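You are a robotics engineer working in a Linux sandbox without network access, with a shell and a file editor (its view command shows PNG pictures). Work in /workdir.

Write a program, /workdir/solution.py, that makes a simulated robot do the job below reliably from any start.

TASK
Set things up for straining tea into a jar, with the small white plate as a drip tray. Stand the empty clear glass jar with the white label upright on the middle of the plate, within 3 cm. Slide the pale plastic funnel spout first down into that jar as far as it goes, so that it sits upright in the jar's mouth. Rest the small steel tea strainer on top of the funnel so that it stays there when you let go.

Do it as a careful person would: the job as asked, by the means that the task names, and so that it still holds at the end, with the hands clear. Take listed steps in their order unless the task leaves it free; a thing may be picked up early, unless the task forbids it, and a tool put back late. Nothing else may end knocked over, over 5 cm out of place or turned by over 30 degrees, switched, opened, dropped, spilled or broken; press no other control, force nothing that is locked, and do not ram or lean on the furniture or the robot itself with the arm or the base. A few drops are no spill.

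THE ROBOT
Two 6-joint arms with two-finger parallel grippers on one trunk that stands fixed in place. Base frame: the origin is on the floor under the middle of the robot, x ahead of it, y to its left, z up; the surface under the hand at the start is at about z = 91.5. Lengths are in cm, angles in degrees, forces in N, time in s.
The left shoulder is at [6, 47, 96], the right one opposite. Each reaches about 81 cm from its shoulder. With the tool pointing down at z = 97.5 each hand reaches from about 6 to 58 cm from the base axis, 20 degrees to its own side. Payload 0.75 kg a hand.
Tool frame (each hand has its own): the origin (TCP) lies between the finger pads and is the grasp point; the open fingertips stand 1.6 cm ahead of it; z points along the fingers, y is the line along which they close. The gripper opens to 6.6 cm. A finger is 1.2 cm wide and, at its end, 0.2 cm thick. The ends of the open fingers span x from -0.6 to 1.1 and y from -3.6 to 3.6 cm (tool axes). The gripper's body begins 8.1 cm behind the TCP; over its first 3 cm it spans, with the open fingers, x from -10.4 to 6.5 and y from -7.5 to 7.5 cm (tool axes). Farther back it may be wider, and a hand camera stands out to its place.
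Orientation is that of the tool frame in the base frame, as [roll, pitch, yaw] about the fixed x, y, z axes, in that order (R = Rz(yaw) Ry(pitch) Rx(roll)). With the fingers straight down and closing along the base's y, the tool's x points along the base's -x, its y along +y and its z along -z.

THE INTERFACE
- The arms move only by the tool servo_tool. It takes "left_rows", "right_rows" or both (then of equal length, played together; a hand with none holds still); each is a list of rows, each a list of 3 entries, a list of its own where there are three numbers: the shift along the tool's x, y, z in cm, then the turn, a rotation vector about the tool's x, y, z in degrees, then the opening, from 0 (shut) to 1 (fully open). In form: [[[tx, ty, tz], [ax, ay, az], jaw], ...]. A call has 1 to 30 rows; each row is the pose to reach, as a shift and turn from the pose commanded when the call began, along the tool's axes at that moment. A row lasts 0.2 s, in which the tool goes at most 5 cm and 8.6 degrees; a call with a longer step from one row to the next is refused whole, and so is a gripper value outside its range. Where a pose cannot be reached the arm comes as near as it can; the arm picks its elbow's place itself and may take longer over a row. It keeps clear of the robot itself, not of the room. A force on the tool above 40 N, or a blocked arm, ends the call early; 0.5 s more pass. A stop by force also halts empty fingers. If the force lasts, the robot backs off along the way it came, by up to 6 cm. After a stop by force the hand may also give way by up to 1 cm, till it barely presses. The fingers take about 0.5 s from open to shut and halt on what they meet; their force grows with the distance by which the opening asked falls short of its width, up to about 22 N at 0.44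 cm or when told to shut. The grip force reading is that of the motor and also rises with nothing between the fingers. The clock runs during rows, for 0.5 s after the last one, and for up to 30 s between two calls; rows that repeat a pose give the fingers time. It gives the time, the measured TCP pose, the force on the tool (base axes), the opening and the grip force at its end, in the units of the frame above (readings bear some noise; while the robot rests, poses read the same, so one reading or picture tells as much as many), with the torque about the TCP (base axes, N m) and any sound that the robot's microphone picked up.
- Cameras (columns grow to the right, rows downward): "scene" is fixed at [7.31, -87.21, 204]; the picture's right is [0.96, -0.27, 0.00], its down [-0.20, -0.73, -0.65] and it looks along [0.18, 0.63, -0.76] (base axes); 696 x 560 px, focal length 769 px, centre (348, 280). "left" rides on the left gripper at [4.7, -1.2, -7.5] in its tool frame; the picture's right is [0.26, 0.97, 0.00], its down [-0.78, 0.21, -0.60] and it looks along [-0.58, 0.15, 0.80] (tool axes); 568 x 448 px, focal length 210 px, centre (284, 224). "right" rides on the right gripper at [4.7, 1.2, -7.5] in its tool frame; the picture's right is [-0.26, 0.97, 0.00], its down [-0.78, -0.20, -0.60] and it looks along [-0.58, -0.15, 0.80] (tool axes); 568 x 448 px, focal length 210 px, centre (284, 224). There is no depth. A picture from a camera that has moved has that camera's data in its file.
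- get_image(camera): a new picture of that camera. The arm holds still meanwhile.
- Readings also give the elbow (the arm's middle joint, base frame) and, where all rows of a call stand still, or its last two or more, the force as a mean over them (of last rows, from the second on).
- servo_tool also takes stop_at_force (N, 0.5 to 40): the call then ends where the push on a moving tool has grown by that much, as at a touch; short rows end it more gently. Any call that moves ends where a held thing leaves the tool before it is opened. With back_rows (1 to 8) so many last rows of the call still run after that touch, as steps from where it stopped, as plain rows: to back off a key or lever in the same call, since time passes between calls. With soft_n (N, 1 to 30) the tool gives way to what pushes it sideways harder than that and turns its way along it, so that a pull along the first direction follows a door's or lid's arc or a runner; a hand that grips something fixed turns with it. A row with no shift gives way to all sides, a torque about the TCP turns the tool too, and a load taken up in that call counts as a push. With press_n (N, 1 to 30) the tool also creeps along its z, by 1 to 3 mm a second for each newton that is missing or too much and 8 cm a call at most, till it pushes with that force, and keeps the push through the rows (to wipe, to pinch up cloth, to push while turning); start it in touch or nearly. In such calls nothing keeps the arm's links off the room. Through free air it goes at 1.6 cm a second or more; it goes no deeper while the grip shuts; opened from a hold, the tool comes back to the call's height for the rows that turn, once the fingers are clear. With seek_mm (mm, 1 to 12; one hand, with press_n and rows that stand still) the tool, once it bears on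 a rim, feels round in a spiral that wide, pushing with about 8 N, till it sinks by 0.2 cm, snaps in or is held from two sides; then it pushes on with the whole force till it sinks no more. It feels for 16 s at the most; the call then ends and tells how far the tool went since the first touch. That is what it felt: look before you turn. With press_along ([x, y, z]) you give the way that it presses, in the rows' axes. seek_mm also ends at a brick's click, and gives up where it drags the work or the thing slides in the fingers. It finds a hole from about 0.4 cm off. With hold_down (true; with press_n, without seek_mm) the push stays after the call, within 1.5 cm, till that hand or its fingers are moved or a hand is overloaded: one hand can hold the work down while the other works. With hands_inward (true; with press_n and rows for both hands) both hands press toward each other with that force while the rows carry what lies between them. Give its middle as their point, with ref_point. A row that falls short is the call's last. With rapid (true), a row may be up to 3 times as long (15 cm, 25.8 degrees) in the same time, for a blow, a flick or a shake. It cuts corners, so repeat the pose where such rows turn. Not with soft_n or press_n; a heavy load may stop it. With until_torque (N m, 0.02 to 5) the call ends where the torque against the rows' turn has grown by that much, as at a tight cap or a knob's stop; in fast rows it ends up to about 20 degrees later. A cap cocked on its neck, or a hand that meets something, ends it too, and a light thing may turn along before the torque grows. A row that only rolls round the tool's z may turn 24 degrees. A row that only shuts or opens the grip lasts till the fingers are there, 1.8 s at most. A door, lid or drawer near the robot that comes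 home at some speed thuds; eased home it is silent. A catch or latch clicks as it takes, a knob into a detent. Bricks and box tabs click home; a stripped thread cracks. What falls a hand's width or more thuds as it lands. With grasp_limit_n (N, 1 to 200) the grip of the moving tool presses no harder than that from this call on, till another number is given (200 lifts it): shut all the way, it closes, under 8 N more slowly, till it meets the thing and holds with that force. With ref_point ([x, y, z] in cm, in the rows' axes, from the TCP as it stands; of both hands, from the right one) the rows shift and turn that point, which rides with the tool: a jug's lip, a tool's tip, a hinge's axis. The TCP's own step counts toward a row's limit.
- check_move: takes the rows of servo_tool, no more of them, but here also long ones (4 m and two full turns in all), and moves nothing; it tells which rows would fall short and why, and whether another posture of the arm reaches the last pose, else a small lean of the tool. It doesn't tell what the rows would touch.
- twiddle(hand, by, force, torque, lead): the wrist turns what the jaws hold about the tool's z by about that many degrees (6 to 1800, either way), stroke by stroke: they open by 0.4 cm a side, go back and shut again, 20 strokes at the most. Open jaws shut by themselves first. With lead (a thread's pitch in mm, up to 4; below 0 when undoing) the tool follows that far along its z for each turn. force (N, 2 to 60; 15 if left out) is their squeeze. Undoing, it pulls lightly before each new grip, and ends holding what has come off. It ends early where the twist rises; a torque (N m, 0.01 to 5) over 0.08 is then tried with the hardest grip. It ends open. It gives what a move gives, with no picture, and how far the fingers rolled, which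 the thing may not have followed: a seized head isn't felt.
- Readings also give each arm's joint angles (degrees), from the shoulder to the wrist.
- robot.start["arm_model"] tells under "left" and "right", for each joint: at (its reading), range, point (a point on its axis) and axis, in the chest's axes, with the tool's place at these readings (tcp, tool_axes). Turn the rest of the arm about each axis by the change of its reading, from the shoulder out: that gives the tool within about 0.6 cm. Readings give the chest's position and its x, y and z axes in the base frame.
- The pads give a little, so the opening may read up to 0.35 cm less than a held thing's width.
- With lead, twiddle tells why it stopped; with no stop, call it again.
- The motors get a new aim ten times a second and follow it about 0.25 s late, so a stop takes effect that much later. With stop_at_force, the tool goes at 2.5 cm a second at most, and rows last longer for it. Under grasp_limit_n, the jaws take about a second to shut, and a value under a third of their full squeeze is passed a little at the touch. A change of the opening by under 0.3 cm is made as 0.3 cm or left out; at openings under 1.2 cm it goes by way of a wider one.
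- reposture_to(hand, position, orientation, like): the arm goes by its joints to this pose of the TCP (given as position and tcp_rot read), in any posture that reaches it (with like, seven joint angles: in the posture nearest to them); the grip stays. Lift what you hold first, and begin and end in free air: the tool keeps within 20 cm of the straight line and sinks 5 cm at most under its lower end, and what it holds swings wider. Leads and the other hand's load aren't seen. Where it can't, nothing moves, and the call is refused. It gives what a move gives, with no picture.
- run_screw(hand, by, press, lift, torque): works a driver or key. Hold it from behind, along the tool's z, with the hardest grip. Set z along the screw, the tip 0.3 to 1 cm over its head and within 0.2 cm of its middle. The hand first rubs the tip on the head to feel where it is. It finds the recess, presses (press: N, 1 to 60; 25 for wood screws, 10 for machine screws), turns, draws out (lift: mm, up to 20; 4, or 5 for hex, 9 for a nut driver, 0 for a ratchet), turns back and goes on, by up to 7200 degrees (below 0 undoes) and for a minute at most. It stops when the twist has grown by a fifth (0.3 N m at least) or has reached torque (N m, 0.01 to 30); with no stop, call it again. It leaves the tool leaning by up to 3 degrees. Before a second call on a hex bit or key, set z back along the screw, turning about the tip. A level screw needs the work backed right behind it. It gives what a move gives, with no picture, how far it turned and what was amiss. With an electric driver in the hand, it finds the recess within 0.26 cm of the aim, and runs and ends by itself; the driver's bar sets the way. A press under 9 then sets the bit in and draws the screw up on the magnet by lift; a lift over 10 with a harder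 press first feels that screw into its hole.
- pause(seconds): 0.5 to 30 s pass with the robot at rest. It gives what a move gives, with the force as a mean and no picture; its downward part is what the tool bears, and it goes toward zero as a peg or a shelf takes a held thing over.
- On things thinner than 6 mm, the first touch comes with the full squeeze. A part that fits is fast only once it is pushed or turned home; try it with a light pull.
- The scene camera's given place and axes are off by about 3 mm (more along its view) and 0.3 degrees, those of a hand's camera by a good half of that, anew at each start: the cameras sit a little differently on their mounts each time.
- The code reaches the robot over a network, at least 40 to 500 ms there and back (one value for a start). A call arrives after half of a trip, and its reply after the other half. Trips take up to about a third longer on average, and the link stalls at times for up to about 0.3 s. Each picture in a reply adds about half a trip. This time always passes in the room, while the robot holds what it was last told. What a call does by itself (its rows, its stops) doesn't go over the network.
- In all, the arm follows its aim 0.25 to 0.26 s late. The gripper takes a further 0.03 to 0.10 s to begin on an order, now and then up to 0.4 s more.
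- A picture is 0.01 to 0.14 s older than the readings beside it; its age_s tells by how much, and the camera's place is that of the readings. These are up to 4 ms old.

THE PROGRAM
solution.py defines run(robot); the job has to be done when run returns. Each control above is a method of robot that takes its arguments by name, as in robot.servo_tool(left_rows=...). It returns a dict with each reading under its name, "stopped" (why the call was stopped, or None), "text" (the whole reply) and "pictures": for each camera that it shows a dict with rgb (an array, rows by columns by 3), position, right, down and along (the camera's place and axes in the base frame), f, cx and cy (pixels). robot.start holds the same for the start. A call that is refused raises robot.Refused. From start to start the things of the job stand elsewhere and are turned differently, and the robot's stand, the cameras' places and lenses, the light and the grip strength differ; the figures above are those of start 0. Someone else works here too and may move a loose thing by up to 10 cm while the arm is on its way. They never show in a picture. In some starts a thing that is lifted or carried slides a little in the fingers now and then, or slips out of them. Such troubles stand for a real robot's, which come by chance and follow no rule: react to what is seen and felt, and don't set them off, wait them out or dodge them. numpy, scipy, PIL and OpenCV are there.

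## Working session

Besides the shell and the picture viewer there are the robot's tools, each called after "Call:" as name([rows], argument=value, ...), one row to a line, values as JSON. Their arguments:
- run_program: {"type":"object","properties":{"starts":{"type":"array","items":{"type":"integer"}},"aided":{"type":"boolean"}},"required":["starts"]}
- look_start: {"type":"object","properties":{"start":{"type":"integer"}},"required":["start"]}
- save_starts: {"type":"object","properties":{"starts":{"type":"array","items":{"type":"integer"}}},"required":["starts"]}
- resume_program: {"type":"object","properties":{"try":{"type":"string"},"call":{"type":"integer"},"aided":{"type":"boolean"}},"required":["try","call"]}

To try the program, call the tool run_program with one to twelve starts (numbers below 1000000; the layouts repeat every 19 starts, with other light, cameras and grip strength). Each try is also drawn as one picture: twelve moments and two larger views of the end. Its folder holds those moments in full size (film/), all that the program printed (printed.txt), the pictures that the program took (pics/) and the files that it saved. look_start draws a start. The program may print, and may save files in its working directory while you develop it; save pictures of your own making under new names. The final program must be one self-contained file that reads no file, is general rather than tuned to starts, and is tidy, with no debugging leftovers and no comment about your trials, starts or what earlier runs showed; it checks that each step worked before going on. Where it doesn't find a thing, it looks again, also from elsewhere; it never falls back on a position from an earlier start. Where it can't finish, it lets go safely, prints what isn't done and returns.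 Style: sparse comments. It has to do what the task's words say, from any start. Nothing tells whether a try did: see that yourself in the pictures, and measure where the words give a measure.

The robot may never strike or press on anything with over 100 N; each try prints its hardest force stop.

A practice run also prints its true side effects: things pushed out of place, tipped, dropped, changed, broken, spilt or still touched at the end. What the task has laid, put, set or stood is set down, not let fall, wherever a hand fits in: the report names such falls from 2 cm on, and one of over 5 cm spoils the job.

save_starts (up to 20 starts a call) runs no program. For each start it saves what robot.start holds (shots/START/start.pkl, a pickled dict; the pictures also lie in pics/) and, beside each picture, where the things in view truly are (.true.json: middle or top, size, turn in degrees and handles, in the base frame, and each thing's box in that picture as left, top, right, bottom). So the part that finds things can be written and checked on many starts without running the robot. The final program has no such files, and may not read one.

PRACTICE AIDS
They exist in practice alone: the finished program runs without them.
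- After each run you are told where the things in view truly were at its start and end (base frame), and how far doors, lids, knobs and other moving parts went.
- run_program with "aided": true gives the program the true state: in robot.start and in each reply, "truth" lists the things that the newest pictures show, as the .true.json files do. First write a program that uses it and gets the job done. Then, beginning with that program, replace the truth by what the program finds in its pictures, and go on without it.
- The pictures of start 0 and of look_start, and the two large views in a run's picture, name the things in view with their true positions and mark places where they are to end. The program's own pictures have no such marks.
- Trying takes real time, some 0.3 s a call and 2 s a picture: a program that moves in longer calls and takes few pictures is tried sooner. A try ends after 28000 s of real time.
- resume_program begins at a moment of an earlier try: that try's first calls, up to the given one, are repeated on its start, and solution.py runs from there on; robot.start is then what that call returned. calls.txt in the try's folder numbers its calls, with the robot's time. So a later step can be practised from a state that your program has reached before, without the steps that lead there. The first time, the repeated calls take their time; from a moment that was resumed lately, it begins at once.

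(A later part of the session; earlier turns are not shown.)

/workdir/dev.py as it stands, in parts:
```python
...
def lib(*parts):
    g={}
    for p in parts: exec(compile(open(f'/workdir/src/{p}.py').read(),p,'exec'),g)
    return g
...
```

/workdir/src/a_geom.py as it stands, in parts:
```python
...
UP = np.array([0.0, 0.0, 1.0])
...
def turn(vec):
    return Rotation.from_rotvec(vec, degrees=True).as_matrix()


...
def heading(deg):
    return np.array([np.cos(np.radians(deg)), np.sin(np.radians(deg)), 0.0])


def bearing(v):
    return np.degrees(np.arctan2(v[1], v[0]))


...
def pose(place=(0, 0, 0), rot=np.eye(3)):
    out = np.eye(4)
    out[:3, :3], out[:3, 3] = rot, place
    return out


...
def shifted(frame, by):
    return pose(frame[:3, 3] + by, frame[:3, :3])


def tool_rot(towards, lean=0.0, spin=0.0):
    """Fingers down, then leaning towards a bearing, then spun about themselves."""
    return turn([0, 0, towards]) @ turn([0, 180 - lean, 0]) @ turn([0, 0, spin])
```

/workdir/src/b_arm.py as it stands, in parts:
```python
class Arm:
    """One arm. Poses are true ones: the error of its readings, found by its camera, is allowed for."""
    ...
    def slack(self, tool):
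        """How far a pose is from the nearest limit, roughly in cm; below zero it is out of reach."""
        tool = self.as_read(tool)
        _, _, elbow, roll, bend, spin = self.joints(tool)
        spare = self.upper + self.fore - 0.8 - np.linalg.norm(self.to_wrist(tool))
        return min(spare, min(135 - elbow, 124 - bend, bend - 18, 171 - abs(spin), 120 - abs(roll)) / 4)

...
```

View /workdir/runs/008_start0/film.png

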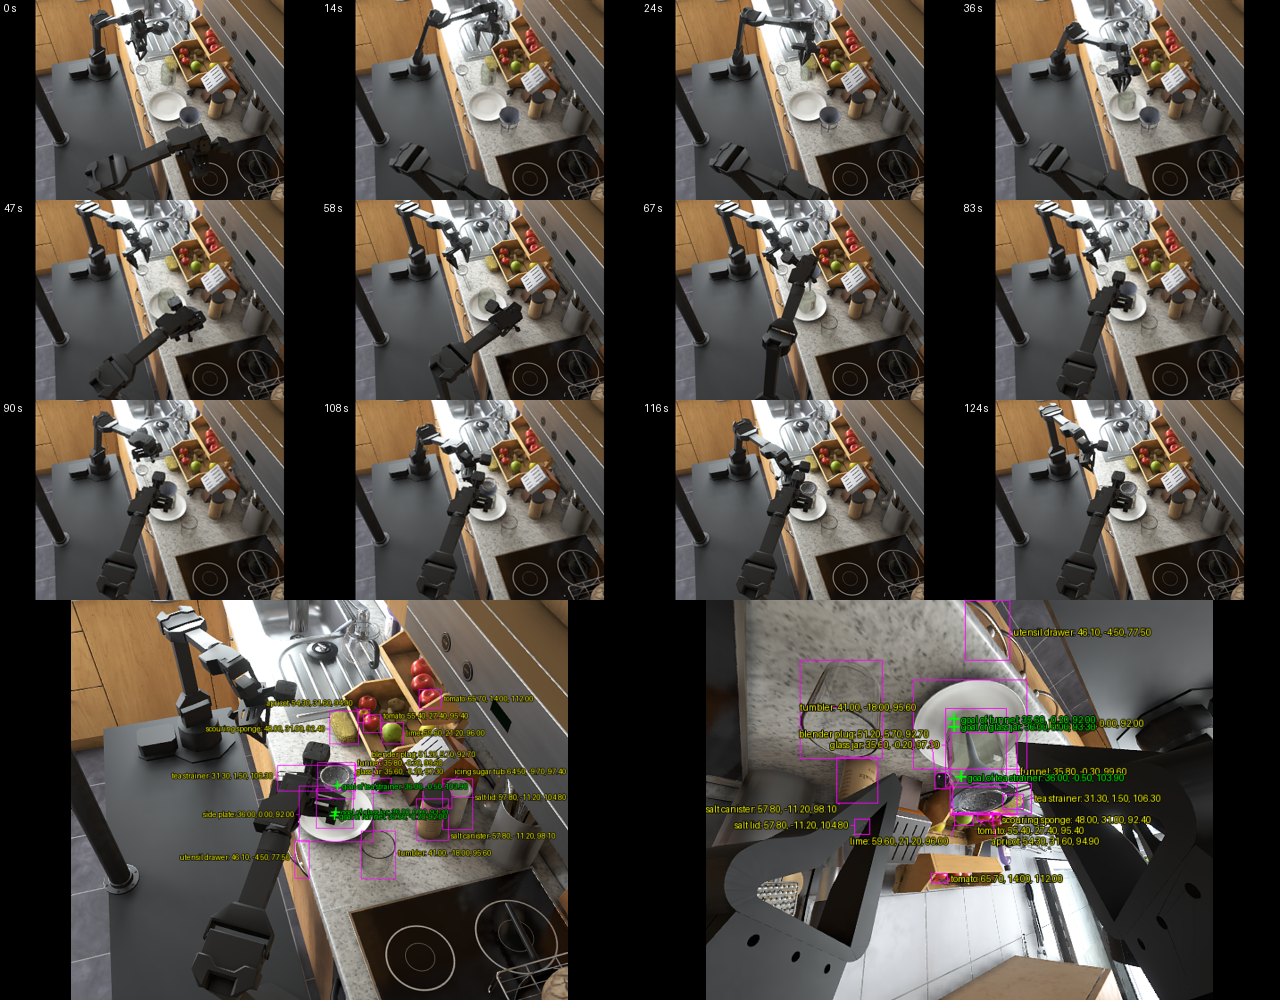

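```bash
cd /workdir && cut -c1-200 runs/008_start0/log.txt | grep -v reg | sed -n '1,200p'; echo; cut -c1-200 runs/008_start2/log.txt | grep -v ' reg' | sed -n '1,45p'
```

```text
     glass jar [42.1, 18.6, 96.7] -9.0 0 [91.0, 102.4] 
     side plate [36.0, 0.0, 92.0] -90.0 0 [91.0, 93.0] 
     funnel [41.0, -18.0, 99.0] -90.0 0 [92.2, 105.8] 
     tea strainer [29.4, 23.7, 93.4] 95.0 0 [91.0, 95.7] [[29.8, 19.7, 92.4]]
     tumbler [41.0, -18.0, 95.6] -90.0 0 [91.0, 100.2] 
1 right 2.6 [18.04, -60.06, 107.84] err [ 0.04 -0.06 -0.16] [ 0.6 -0.   0.1] slack 6.7 F [8.6, -8.1, 9.2] open 6.6 0.0 None []
1 left 6.9 [17.92, 59.95, 107.4] err [-0.08 -0.05 -0.6 ] [-1.9  0.4  0.1] slack 6.7 F [-4.4, -7.8, -7.5] open 6.6 0.1 None []
jar plan (2, 1, 20, 30, np.float64(5.956545773553284), np.float64(2.669824793777188))
over1 left 14.0 [40.15, 20.98, 114.93] err [ 0.28  0.33 -0.85] [1.7 0.7 0.1] slack 1.0 F [-22.6, 12.3, -17.8] open 6.6 0.0 None []
pre2 left 17.3 [38.34, 18.6, 105.15] err [-0.1   0.02 -0.02] [-0.1 -0.3 -0.2] slack 6.6 F [15.4, -7.3, 4.4] open 2.81 0.1 None []
at1 left 19.5 [38.33, 18.7, 101.83] err [ 0.   -0.01  0.06] [-0.3 -0.5 -0.1] slack 8.1 F [8.7, -6.2, 6.4] open 2.81 0.1 None []
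shut left 21.4 [38.38, 18.78, 101.82]  F [6.3, -4.8, 5.4] open 0.4 22.1 None []
     glass jar [41.8, 18.5, 96.8] -12.0 1 [91.0, 102.5] 
lift1 left 23.8 [38.42, 18.82, 105.55] err [ 0.04  0.04 -0.77] [0.5 0.4 0.3] slack 6.3 F [-3.4, 3.6, -12.3] open 0.4 22.1 None []
     glass jar [41.7, 18.6, 100.5] -12.0 0 [94.8, 106.2] 
carry3 left 29.6 [32.39, -1.82, 105.29] err [ 0.04 -0.13 -0.41] [-0.1  0.2  0.2] slack 2.6 F [12.1, -19.5, 7.2] open 0.4 21.9 None []
     glass jar [35.2, -0.4, 100.3] 17.0 1 [94.6, 106.1] 
down1 left 32.5 [32.68, -1.68, 102.23] err [-0.02 -0.05  0.02] [0.  0.3 0.1] slack 4.0 F [14.6, -21.9, 9.5] open 0.4 22.4 None []
     glass jar [35.6, -0.2, 97.3] 18.0 0 [91.6, 103.0] 
open left 34.2 [32.62, -1.67, 102.39]  F [-9.1, 11.8, -8.4] open 2.31 0.1 None []
up1 left 36.3 [32.51, -1.57, 107.68] err [-0.11  0.1   0.29] [-0.4 -0.2 -0.2] slack 1.5 F [-16.6, 22.9, -14.0] open 2.31 0.1 None []
away1 left 38.8 [26.86, 13.74, 112.21] err [-0.04  0.07 -0.2 ] [-0.1  0.1  0.1] slack 12.7 F [8.8, -13.0, 9.1] open 6.6 0.1 None []
funnel plan (0, -90, -20, 0, np.float64(9.117032876255905), np.float64(1.5129538674162148))
over2 right 48.8 [37.49, -23.94, 113.49] err [ 0.2   0.24 -1.04] [-1.8  0.3 -0.2] slack 9.1 F [-14.5, -6.8, -12.0] open 6.6 0.1 None []
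pre3 right 52.8 [37.34, -21.92, 109.0] err [ 0.01 -0.01  0.02] [ 0.4 -0.1 -0.2] slack 12.5 F [-2.8, 0.2, -10.5] open 3.6 0.0 None []
at2 right 55.9 [37.58, -20.64, 105.92] err [ 0.03 -0.05 -0.15] [-0.3 -0.1 -0.1] slack 11.5 F [-0.2, -0.9, 5.6] open 3.6 0.1 None []
shut right 57.8 [37.56, -20.63, 105.82]  F [3.0, 0.4, 7.7] open 0.45 21.7 None []
     funnel [41.0, -18.1, 99.0] -92.0 2 [92.0, 106.0] 
lift1 right 60.3 [37.56, -20.61, 109.44] err [ 0.    0.02 -0.38] [-0.3  0.4  0.1] slack 13.0 F [-2.1, -1.3, -10.9] open 0.45 22.6 None []
     funnel [41.1, -18.2, 102.5] -92.0 1 [95.6, 109.5] 
lift1 right 62.7 [37.58, -20.58, 117.11] err [0.02 0.03 0.17] [ 0.5 -0.2 -0.1] slack 8.9 F [-15.3, -6.4, -13.9] open 0.43 22.0 None []
     funnel [41.4, -18.3, 110.2] -93.0 1 [103.2, 117.1] 
carry1 right 66.2 [32.03, -2.59, 118.14] err [ 0.17  0.02 -0.11] [-0.5 -0.3 -0.2] slack 2.6 F [-13.8, -19.2, -18.8] open 0.43 22.1 None []
     funnel [36.6, -0.7, 111.3] -93.0 2 [104.3, 118.3] 
     funnel [36.6, -0.7, 111.3] -93.0 2 [104.3, 118.4] 
in2 right 70.6 [30.95, -2.64, 108.88] err [-0.02 -0.03 -0.19] [-0.5  0.1  0. ] slack 8.8 F [8.0, 9.6, 0.1] open 0.43 22.1 None []
     funnel [34.9, -0.4, 101.9] -91.0 1 [95.0, 108.9] 
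     funnel [34.8, -0.4, 102.0] -91.0 2 [95.1, 109.0] 
seat1 right 73.7 [31.72, -2.43, 107.25] err [-0.03  0.01  0.97] [ 1.2 -0.5  0. ] slack 9.7 F [1.7, 2.1, 7.6] open 0.43 22.2 None []
     funnel [35.6, 0.0, 100.4] -91.0 3 [93.4, 107.4] 
open right 75.4 [31.78, -2.31, 107.63]  F [-5.6, -4.9, -9.1] open 2.34 0.1 None []
     funnel [35.6, -0.2, 99.6] -91.0 0 [92.8, 106.4] 
up1 right 77.9 [31.73, -4.77, 112.29] err [ 0.12 -0.01  0.31] [ 0.6 -0.3  0.2] slack 8.6 F [0.9, 2.0, -9.2] open 2.34 0.1 None []
away1 right 83.0 [25.49, -13.92, 114.02] err [-0.24 -0.16  0.47] [ 0.7 -0.8 -0.1] slack 12.5 F [9.2, 12.7, 10.2] open 6.6 0.0 None []
strainer plan (30, -20, np.float64(0.565938219624428), np.float64(0.6821105120953703))
over1 left 90.2 [29.85, 20.58, 109.8] err [ 0.05 -0.03 -0.08] [-0.3 -0.1 -0.3] slack 0.1 F [-10.6, 16.8, -10.3] open 6.6 0.2 None []
pre1 left 92.5 [29.6, 21.21, 97.26] err [-0.22  0.05 -0.05] [ 0.1 -0.2  0.1] slack 5.1 F [1.4, -3.4, 6.8] open 4.0 0.0 None []
at1 left 94.5 [29.98, 21.25, 93.37] err [ 0.02  0.12 -0.13] [0.1 0.5 0.2] slack 4.8 F [1.2, -4.0, 6.9] open 4.0 0.1 None []
shut left 96.2 [29.92, 21.28, 93.29]  F [-0.6, -0.4, 4.4] open 1.69 22.1 None []
     tea strainer [29.4, 23.7, 93.4] 95.0 1 [90.9, 95.8] [[29.8, 19.7, 92.4]]
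lift1 left 98.3 [29.87, 21.32, 96.79] err [-0.05  0.04 -0.5 ] [0.6 0.4 0.3] slack 5.2 F [-1.2, 2.0, -10.1] open 1.69 21.6 None []
     tea strainer [29.4, 23.8, 96.9] 96.0 2 [94.4, 99.4] [[29.7, 19.8, 95.9]]
lift1 left 101.0 [29.82, 21.31, 109.85] err [-0.05 -0.01  0.06] [-0.4 -0.3  0. ] slack -0.2 F [-7.7, 10.9, -10.2] open 1.59 22.1 None []
     tea strainer [29.5, 23.9, 110.0] 95.0 1 [107.5, 112.4] [[29.8, 19.9, 109.0]]
     tea strainer [29.5, 23.9, 110.0] 95.0 1 [107.5, 112.5] [[29.8, 19.8, 109.1]]
carry2 left 107.9 [29.28, 1.69, 111.26] err [ 0.08 -0.24 -0.52] [ 0.5  0.1 -0.4] slack 0.9 F [10.2, -26.4, 16.0] open 1.59 22.1 None []
     tea strainer [31.6, 0.7, 110.9] -21.0 17 [106.0, 115.9] [[27.7, 2.2, 111.2]]
d [-0.11  0.68  0.  ]
down3 left 114.6 [29.16, 2.48, 106.48] err [-0.01  0.11 -0.08] [0.1 0.1 0. ] slack 4.1 F [0.3, 3.4, -0.3] open 1.57 21.9 None []
     funnel [35.7, -0.3, 99.6] -90.0 2 [92.5, 106.7] 
     tea strainer [31.4, 1.5, 106.4] -21.0 11 [102.2, 110.5] [[27.5, 2.9, 106.2]]
     funnel [35.7, -0.3, 99.6] -90.0 3 [92.5, 106.7] 
     tea strainer [31.3, 1.5, 106.4] -21.0 11 [102.2, 110.5] [[27.5, 2.9, 106.2]]
open left 117.3 [28.97, 2.44, 106.45]  F [0.2, 3.4, -0.3] open 3.29 0.0 None []
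     funnel [35.8, -0.3, 99.6] -90.0 3 [92.5, 106.7] 
     tea strainer [31.3, 1.5, 106.3] -21.0 11 [102.2, 110.5] [[27.5, 2.9, 106.2]]
up1 left 120.0 [28.23, 2.81, 112.43] err [-0.05  0.12  0.07] [0.2 0.2 0.3] slack 1.2 F [-10.0, 24.9, -17.3] open 3.29 0.0 None []
away1 left 122.3 [21.68, 13.0, 112.11] err [-0.17  0.03 -0.32] [ 0.4  0.  -0.2] slack 7.7 F [5.9, -15.9, 9.3] open 3.29 0.1 None []

     glass jar [43.1, 17.3, 96.7] 12.0 0 [91.0, 102.4] 
     side plate [36.0, 0.0, 92.0] -90.0 0 [91.0, 93.0] 
     funnel [41.0, -18.0, 99.0] -90.0 0 [92.2, 105.8] 
     tea strainer [29.7, 27.5, 93.4] -92.0 0 [91.0, 95.7] [[29.8, 31.5, 92.4]]
     tumbler [41.0, -18.0, 95.6] -90.0 0 [91.0, 100.2] 
1 right 2.6 [17.92, -59.96, 107.77] err [-0.08  0.04 -0.23] [0.4 0.  0.2] slack 6.6 F [8.1, -5.4, 6.5] open 6.59 0.1 None []
1 left 6.5 [18.0, 60.04, 107.48] err [ 0.    0.04 -0.52] [-1.4 -0.1  0. ] slack 6.6 F [1.7, -0.9, 7.4] open 6.59 0.0 None []
jar plan (2, 1, 20, 10, np.float64(7.5695171601244695), np.float64(2.6910143447662094))
over1 left 13.0 [40.61, 18.64, 114.94] err [ 0.33  0.23 -0.84] [0.5 1.  0.1] slack 2.4 F [-19.3, 10.9, -16.1] open 6.59 0.2 None []
pre2 left 16.4 [39.09, 17.44, 105.88] err [-0.04 -0.12 -0.03] [ 0.1  0.  -0.1] slack 9.5 F [2.2, -2.3, -6.3] open 2.79 0.1 None []
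at2 left 19.6 [39.14, 17.68, 102.71] err [-0.05  0.09  0.26] [-0.3 -0.3 -0.1] slack 11.2 F [-14.2, 7.6, -5.8] open 2.79 0.1 None []
shut left 21.6 [39.34, 17.77, 102.81]  F [-10.4, 6.3, -1.2] open 0.47 33.2 None []
     glass jar [42.6, 18.0, 96.7] 23.0 1 [91.0, 102.5] 
lift1 left 24.0 [39.42, 17.78, 106.79] err [ 0.08  0.01 -0.52] [ 0.3  0.2 -0.3] slack 8.9 F [-2.8, 1.4, -11.3] open 0.46 33.2 None []
     glass jar [42.5, 18.0, 100.6] 22.0 2 [94.7, 106.5] 
     glass jar [42.6, 18.0, 100.6] 22.0 2 [94.7, 106.5] 
carry1 left 27.5 [34.35, 4.33, 107.03] err [1.81 4.81 0.32] [ 0.1 -1.3 -2.8] slack 3.7 F [0.6, -0.7, 0.9] open 0.0 26.0 stopped in row 8 (left hand): the held thing left the tool; the commanded pose i
     glass jar [40.1, 19.4, 95.2] 163.0 90 [90.7, 99.7] 
     glass jar [40.0, 19.4, 95.2] 158.0 90 [90.8, 99.6] 
down1 left 31.9 [32.52, 0.03, 102.87] err [-0.04 -0.01 -0.48] [0.6 0.4 0. ] slack 5.8 F [13.5, -17.8, 6.6] open 0.0 25.4 None []
     glass jar [40.1, 19.4, 95.2] 162.0 90 [90.7, 99.6] 
open left 33.7 [32.44, 0.19, 102.6]  F [4.0, -3.3, 2.6] open 2.3 0.0 None []
up1 left 35.9 [32.4, 0.24, 107.58] err [-0.04  0.05 -0.02] [ 0.1 -0.   0.1] slack 3.4 F [-14.2, 19.2, -11.5] open 2.3 0.1 None []
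away1 left 38.6 [26.57, 15.92, 112.7] err [-0.1   0.16 -0.35] [ 0.3  0.1 -0. ] slack 12.9 F [9.6, -10.5, 9.2] open 6.57 0.1 None []
funnel plan (0, -90, -40, -30, np.float64(7.618393755743384), np.float64(-8.978491287445735))
over2 right 49.3 [39.3, -25.68, 112.32] err [ 0.35 -0.14 -1.07] [-1.1  1.1 -0.4] slack 6.9 F [-13.8, -3.0, -6.9] open 6.59 0.0 None []
pre3 right 53.4 [36.92, -21.7, 107.7] err [-0.1   0.04 -0.09] [-0.1  0.3  0.3] slack 9.5 F [2.7, 2.4, -7.8] open 3.59 0.0 None []
at2 right 56.5 [36.24, -19.33, 105.31] err [-0.05  0.09  0.03] [-0.  -0.5 -0.1] slack 10.9 F [1.2, -1.5, 5.7] open 3.59 0.1 None []
shut right 58.4 [36.23, -19.28, 105.28]  F [-0.8, -1.6, 6.6] open 0.67 32.5 None []
     funnel [40.6, -17.6, 99.0] -75.0 9 [91.3, 106.7] 
lift1 right 61.2 [36.49, -19.17, 108.82] err [ 0.26  0.11 -0.46] [-0.   0.5 -0.2] slack 9.7 F [2.5, 0.9, -8.4] open 0.67 33.3 None []
     funnel [40.8, -17.4, 102.6] -75.0 8 [95.0, 110.2] 
lift1 right 63.9 [36.27, -19.19, 116.78] err [-0.22 -0.02  0.46] [ 0.4 -0.5  0.2] slack 7.2 F [-13.8, -4.7, -10.6] open 0.67 32.3 None []
     funnel [40.7, -17.1, 110.7] -75.0 8 [103.1, 118.3] 
carry2 right 68.9 [35.04, 6.38, 117.2] err [  0.63 -13.89  -0.48] [-0.4  0.1 10.8] slack -9.7 F [-2.3, -3.9, 1.8] open 0.67 33.1 None []
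     funnel [39.5, 7.4, 111.6] -93.0 6 [104.1, 119.0] 
     funnel [39.5, 7.5, 111.5] -93.0 6 [104.1, 119.0] 
in2 right 72.2 [34.92, 7.55, 116.05] err [ -0.08 -11.81   7.79] [2.5 0.  9.8] slack -5.7 F [-3.2, -6.2, 0.4] open 0.67 33.1 None []
     funnel [39.4, 8.5, 110.4] -94.0 6 [103.0, 117.9] 
     funnel [39.4, 8.5, 110.4] -94.0 6 [102.9, 117.9] 
seat2 right 76.5 [34.92, 9.32, 113.82] err [-0.7  -9.13  8.77] [-0.1 -0.1 -0. ] slack -4.1 F [-1.5, -3.3, 2.8] open 0.67 32.9 None []
     funnel [39.4, 10.3, 108.2] -94.0 7 [100.7, 115.7] 
```

```bash
cd /workdir && ls runs/008_start0/pics/*.png | xargs -n1 basename | tr '\n' ' '; cat mont.py; grep reg runs/008_start0/log.txt | awk '{printf "%s ", $2}'; f=($(ls runs/008_start0/pics/*.png | grep -v 000_ | grep -v scene)); python3 mont.py pics/m.png 4 0.7 ${f[@]:0:16}
```

```text
000_left.png 000_right.png 000_scene.png 004_scene.png 007_left.png 010_left.png 013_left.png 015_left.png 017_left.png 018_scene.png 023_left.png 024_scene.png 026_left.png 028_left.png 031_left.png 033_left.png 034_scene.png 038_right.png 043_right.png 046_right.png 049_right.png 050_scene.png 052_right.png 054_right.png 055_scene.png 057_right.png 058_left.png 059_scene.png 062_right.png 063_left.png 064_scene.png 066_right.png 068_right.png 071_right.png 074_right.png 075_scene.png 078_left.png 080_left.png 082_left.png 085_left.png 087_left.png 089_left.png 090_scene.png 094_left.png 095_right.png 096_scene.png 100_left.png 101_right.png 102_scene.png 104_left.png 106_left.png 109_left.png 110_right.png 111_scene.png import sys,glob
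from PIL import Image, ImageDraw
# mont.py out cols scale files...
out,cols,sc=sys.argv[1],int(sys.argv[2]),float(sys.argv[3]); fs=sys.argv[4:]
ims=[Image.open(f).convert('RGB') for f in fs]
w=int(568*sc);h=int(448*sc)
W=Image.new('RGB',(w*cols,h*((len(ims)+cols-1)//cols)))
for j,im in enumerate(ims):
    im=im.resize((w,h),Image.LANCZOS); ImageDraw.Draw(im).text((3,3),'/'.join(fs[j].split('/')[-3::2]),fill=(255,255,0)); W.paste(im,(w*(j%cols),h*(j//cols)))
W.save(out)
72 50 43 40 48 21 5 7 41 114 76 36 32 40 45 42 45 113 8 108 6 4 5 170 77 20 0 0 25 63 145 168 121 165 116 161 168 165 
```

View /workdir/pics/m.png

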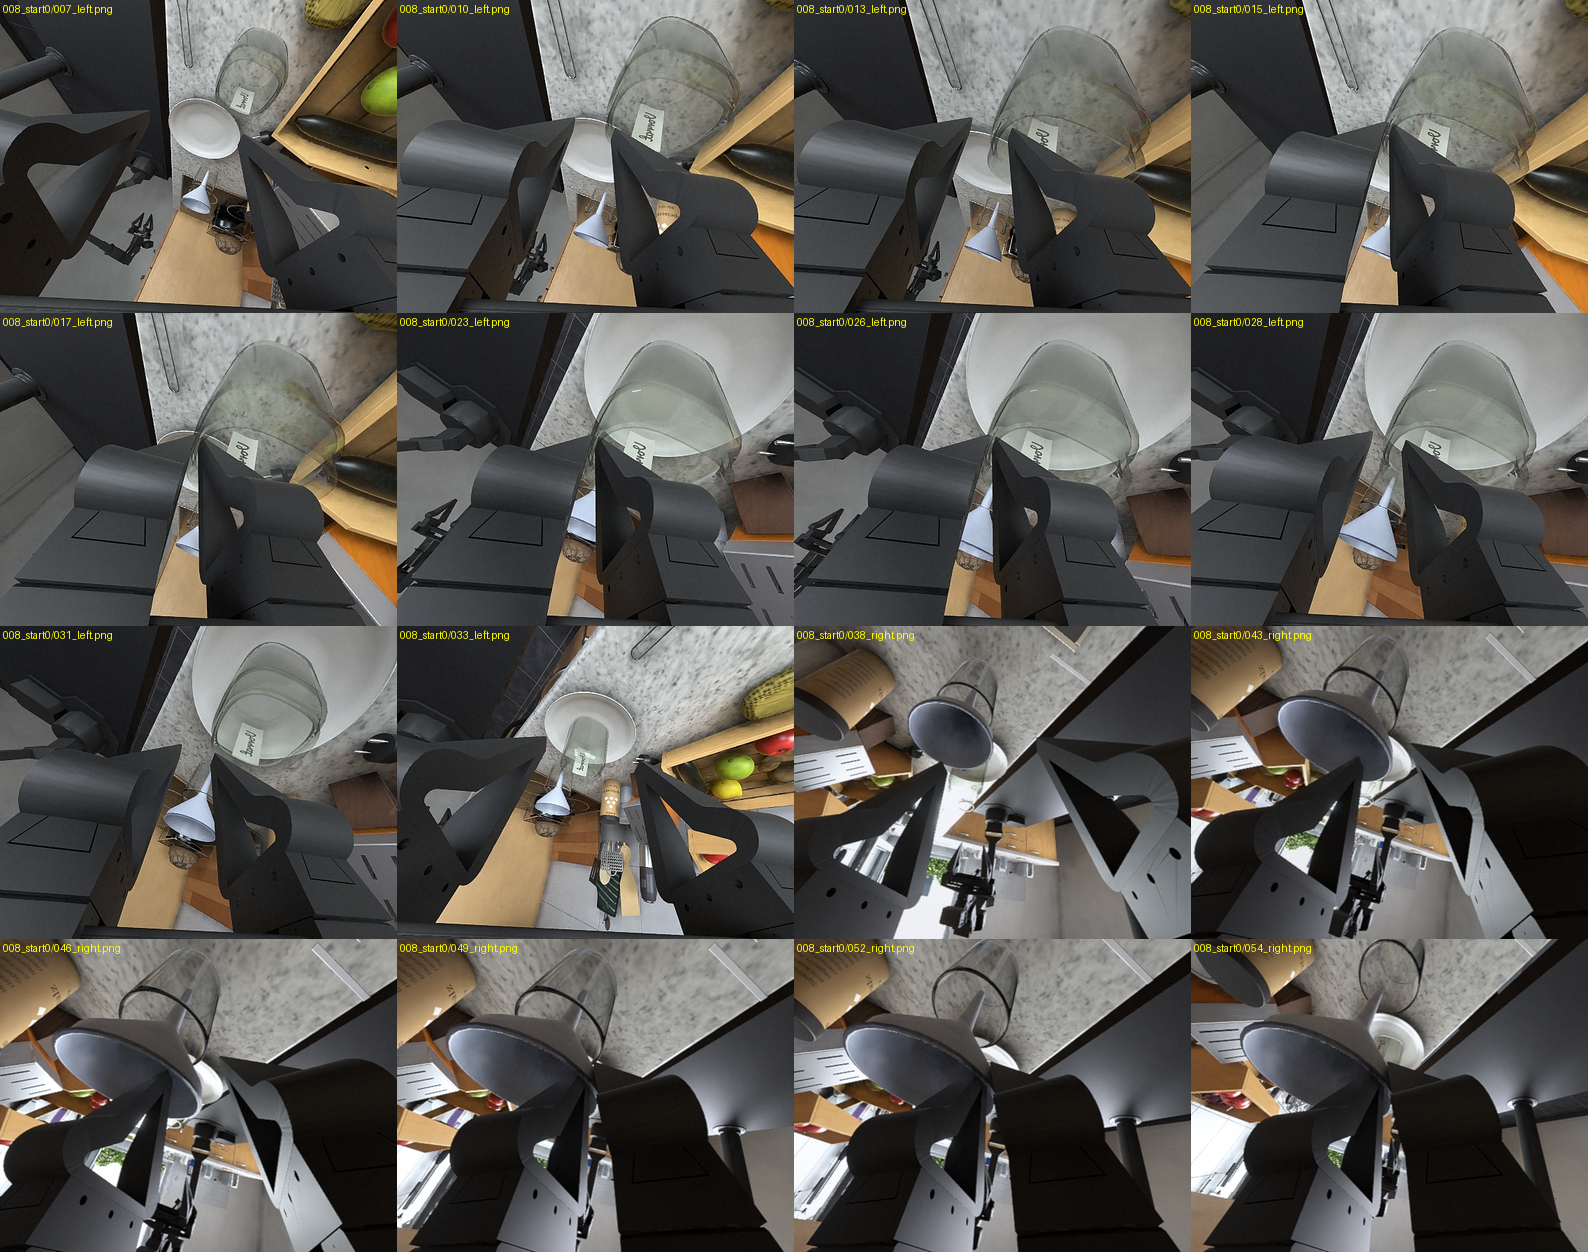

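```bash
cd /workdir && f=($(ls runs/008_start0/pics/*.png | grep -v 000_ | grep -v scene)); python3 mont.py pics/m.png 4 0.65 ${f[16]} ${f[17]} ${f[18]} ${f[19]} ${f[22]} ${f[23]} ${f[24]} ${f[25]} ${f[27]} ${f[29]} ${f[30]} ${f[31]} ${f[32]} ${f[33]} ${f[35]} ${f[36]}
```

```text
(no output)
```

View /workdir/pics/m.png

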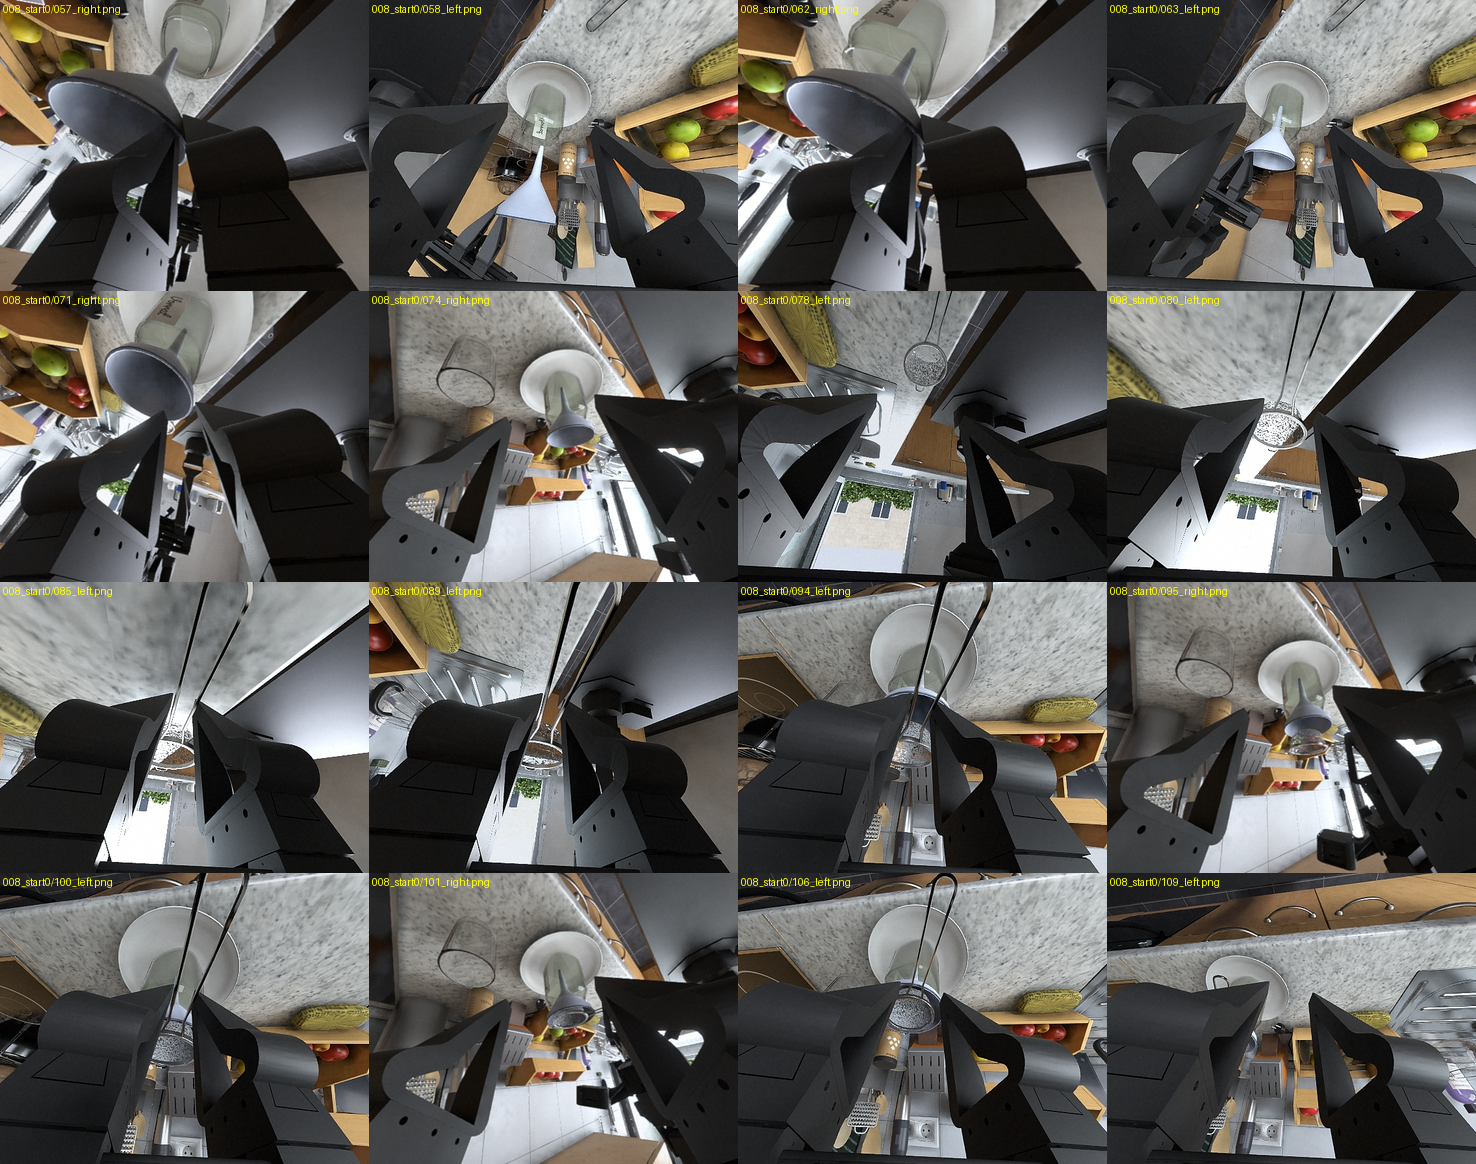

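```bash
cd /workdir && cat > t_plan.py <<'E'
from dev import *
g=lib('a_geom','b_arm','c_view'); globals().update(g)
class Rb: pass
for s in range(19):
    rb=Rb(); rb.start=pickle.load(open(f'shots/{s}/start.pkl','rb'))
    T={}
    for c in ('scene','left','right'):
        for t in json.load(open(f'shots/{s}/pics/000_{c}.true.json'))['things']:
            if 'centre' in t: T[t['name']]=t
    L,R=Arm(rb,'left'),Arm(rb,'right')
    P=np.r_[T['side plate']['centre'][:2],91.6]
    t=T['glass jar']; J=pose(np.r_[t['centre'][:2],91],turn([0,0,t['yaw']]))
    o={}
    for lean in (10,20,30,40):
        b=-99
        for k in range(4):
            for sg in (1,-1):
                tw=90*k+90*sg
                G=pose(3.5*heading(90*k)+UP*11.15-.9*np.sin(np.radians(lean))*heading(tw),turn(15*heading(90*k-90))@tool_rot(tw,lean))
                s1=min(L.slack(J@G),L.slack(shifted(J@G,UP*4)))
                for yaw in range(-120,121,15):
                    E=pose(P,turn([0,0,t['yaw']+yaw])); b=max(b,min(s1,L.slack(shifted(E@G,UP*3))))
        o[lean]=round(float(b),1)
    f={}
    if 'funnel' in T:
      F=pose(np.r_[T['funnel']['centre'][:2],105.8]); b0=bearing(F[:3,3]-R.shoulder)
      for lean in (0,20,30,40):
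        b=-99
        for az in range(-90,91,30):
            for side in (-90,90):
              for sg in (1,-1):
                G=pose(-4.55*heading(b0+az)-UP*.45,tool_rot(b0+az,20,side)@turn([0,sg*lean,0]))
                s1=min(R.slack(F@G),R.slack(shifted(F@G,UP*9.5)))
                for yaw in range(-90,91,15):
                    E=pose(np.r_[P[:2],106.4],turn([0,0,yaw])); b=max(b,min(s1,R.slack(shifted(E@G,UP*11.5))))
        f[lean]=round(float(b),1)
    st={}
    if 'tea strainer' in T:
      t=T['tea strainer']; S=pose(np.r_[t['centre'][:2],91],turn([0,0,t['yaw']]))@pose([4.7,0,3.8],turn([0,-15,0]))
      for lean in (10,20,30,40,50):
        G=pose([-7,0,.5],tool_rot(0,lean-15)); s1=min(L.slack(S@G),L.slack(shifted(S@G,UP*4)))
        s2=max(L.slack(shifted(pose(np.r_[P[:2],106.6],turn([0,0,y]))@G,UP*5)) for y in range(-150,30,10))
        st[lean]=(round(float(s1),1),round(float(s2),1))
    print(s,P[:2],'J',list(o.values()),'F',list(f.values()),'S',t['yaw'],list(st.values()))
E
python3 t_plan.py
```

```text
0 [36.  0.] J [0.5, 3.9, 7.4, 9.3] F [-0.1, 1.8, 3.9, 6.3] S 95.0 [(5.9, -2.2), (5.1, 0.6), (4.5, 3.6), (3.8, 6.9), (1.8, 10.3)]
1 [41.  5.] J [1.5, 4.8, 7.9, 4.6] F [-5.4, -3.5, -1.4, 0.9] S -83.0 [(6.2, -1.5), (5.2, 1.4), (4.4, 4.5), (3.6, 7.7), (3.0, 10.8)]
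2 [36.  0.] J [0.5, 3.8, 7.3, 9.7] F [-0.1, 1.8, 3.9, 6.3] S -92.0 [(5.0, -2.2), (4.0, 0.5), (3.2, 3.6), (2.4, 6.9), (1.7, 10.3)]
3 [41.  5.] J [1.5, 4.8, 8.3, 10.0] F [-5.4, -3.5, -1.4, 0.9] S 92.0 [(9.0, -1.5), (8.0, 1.4), (6.2, 4.5), (4.3, 7.7), (2.4, 10.8)]
4 [32.9  4.9] J [5.5, 8.8, 10.6, 10.0] F [-2.2, -0.2, 1.8, 4.3] S 72.0 [(8.2, 2.3), (9.0, 5.0), (8.4, 8.0), (6.8, 11.2), (5.2, 12.3)]
5 [38.9  4.6] J [2.4, 5.7, 9.1, 10.5] F [-4.3, -2.3, -0.3, 2.1] S -103.0 [(7.6, -0.6), (7.3, 2.2), (7.1, 5.2), (6.9, 8.5), (6.7, 10.9)]
6 [ 41. -10.] J [-9.4, -6.1, -2.5, 0.9] F [3.3, 5.2, 7.3, 8.3] S -93.0 [(9.7, -11.6), (8.3, -8.6), (7.1, -5.4), (5.9, -2.0), (5.0, 1.5)]
7 [41.  5.] J [1.5, 4.8, 8.3, 8.2] F [-5.4, -3.5, -1.4, 0.9] S -90.0 [(7.8, -1.5), (6.9, 1.4), (6.0, 4.5), (5.2, 7.7), (4.6, 10.8)]
8 [33.7 -0.6] J [1.1, 4.5, 7.8, 6.9] F [1.1, 3.0, 5.1, 7.6] S -84.0 [(4.8, -1.7), (3.6, 1.1), (2.4, 4.2), (1.3, 7.4), (0.3, 10.6)]
9 [41.  0.] J [-2.0, 1.4, 4.9, 8.0] F [-2.3, -0.3, 1.7, 4.2] S -96.0 [(8.1, -4.6), (7.2, -1.7), (6.5, 1.4), (5.8, 4.7), (5.2, 8.1)]
10 [ 41. -10.] J [-9.4, -6.0, -2.5, 1.0] F [3.3, 5.2, 7.3, 8.3] S -83.0 [(10.0, -11.6), (8.0, -8.6), (6.1, -5.4), (5.2, -2.0), (3.9, 1.5)]
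11 [39.5  9.2] J [5.1, 8.3, 10.4, 10.2] F [-7.6, -5.7, -3.6, -1.3] S -89.0 [(5.9, 2.0), (5.1, 4.6), (4.4, 7.6), (3.8, 10.8), (3.3, 11.8)]
12 [36.  0.] J [0.6, 3.9, 7.4, 9.5] F [-0.1, 1.8, 3.9, 6.3] S -90.0 [(6.9, -2.2), (5.7, 0.6), (4.5, 3.6), (3.5, 6.9), (2.5, 10.3)]
13 [41.  0.] J [-2.0, 1.4, 4.9, 8.0] F [-2.2, -0.3, 1.8, 4.2] S 76.0 [(10.7, -4.6), (9.7, -1.7), (8.2, 1.4), (6.6, 4.7), (5.1, 8.1)]
14 [34.3 -5.8] J [-3.1, 0.2, 3.7, 7.1] F [4.0, 5.9, 7.9, 7.6] S -90.0 [(8.7, -5.7), (7.2, -2.8), (5.9, 0.3), (4.6, 3.7), (3.5, 7.1)]
15 [41.  0.] J [-2.0, 1.3, 4.8, 7.9] F [-2.3, -0.3, 1.7, 4.2] S 90.0 [(8.3, -4.6), (7.3, -1.7), (5.9, 1.4), (3.9, 4.7), (2.0, 8.1)]
16 [36.  5.] J [4.1, 7.4, 10.3, 10.7] F [-3.3, -1.4, 0.6, 3.0] S 100.0 [(5.9, 1.1), (5.0, 3.8), (4.3, 6.8), (3.9, 10.0), (2.7, 11.6)]
17 [46.  0.] J [-4.7, -1.4, 2.1, 5.6] F [-4.7, -2.7, -0.7, 1.7] S -99.0 [(10.4, -7.2), (9.8, -4.3), (9.3, -1.1), (8.8, 2.2), (8.5, 5.7)]
18 [46. -5.] J [-8.2, -4.9, -1.4, 2.1] F [-1.8, 0.1, 2.2, 4.6] S -90.0 [(11.8, -10.5), (10.2, -7.5), (9.0, -4.3), (8.7, -0.9), (8.5, 2.5)]
```

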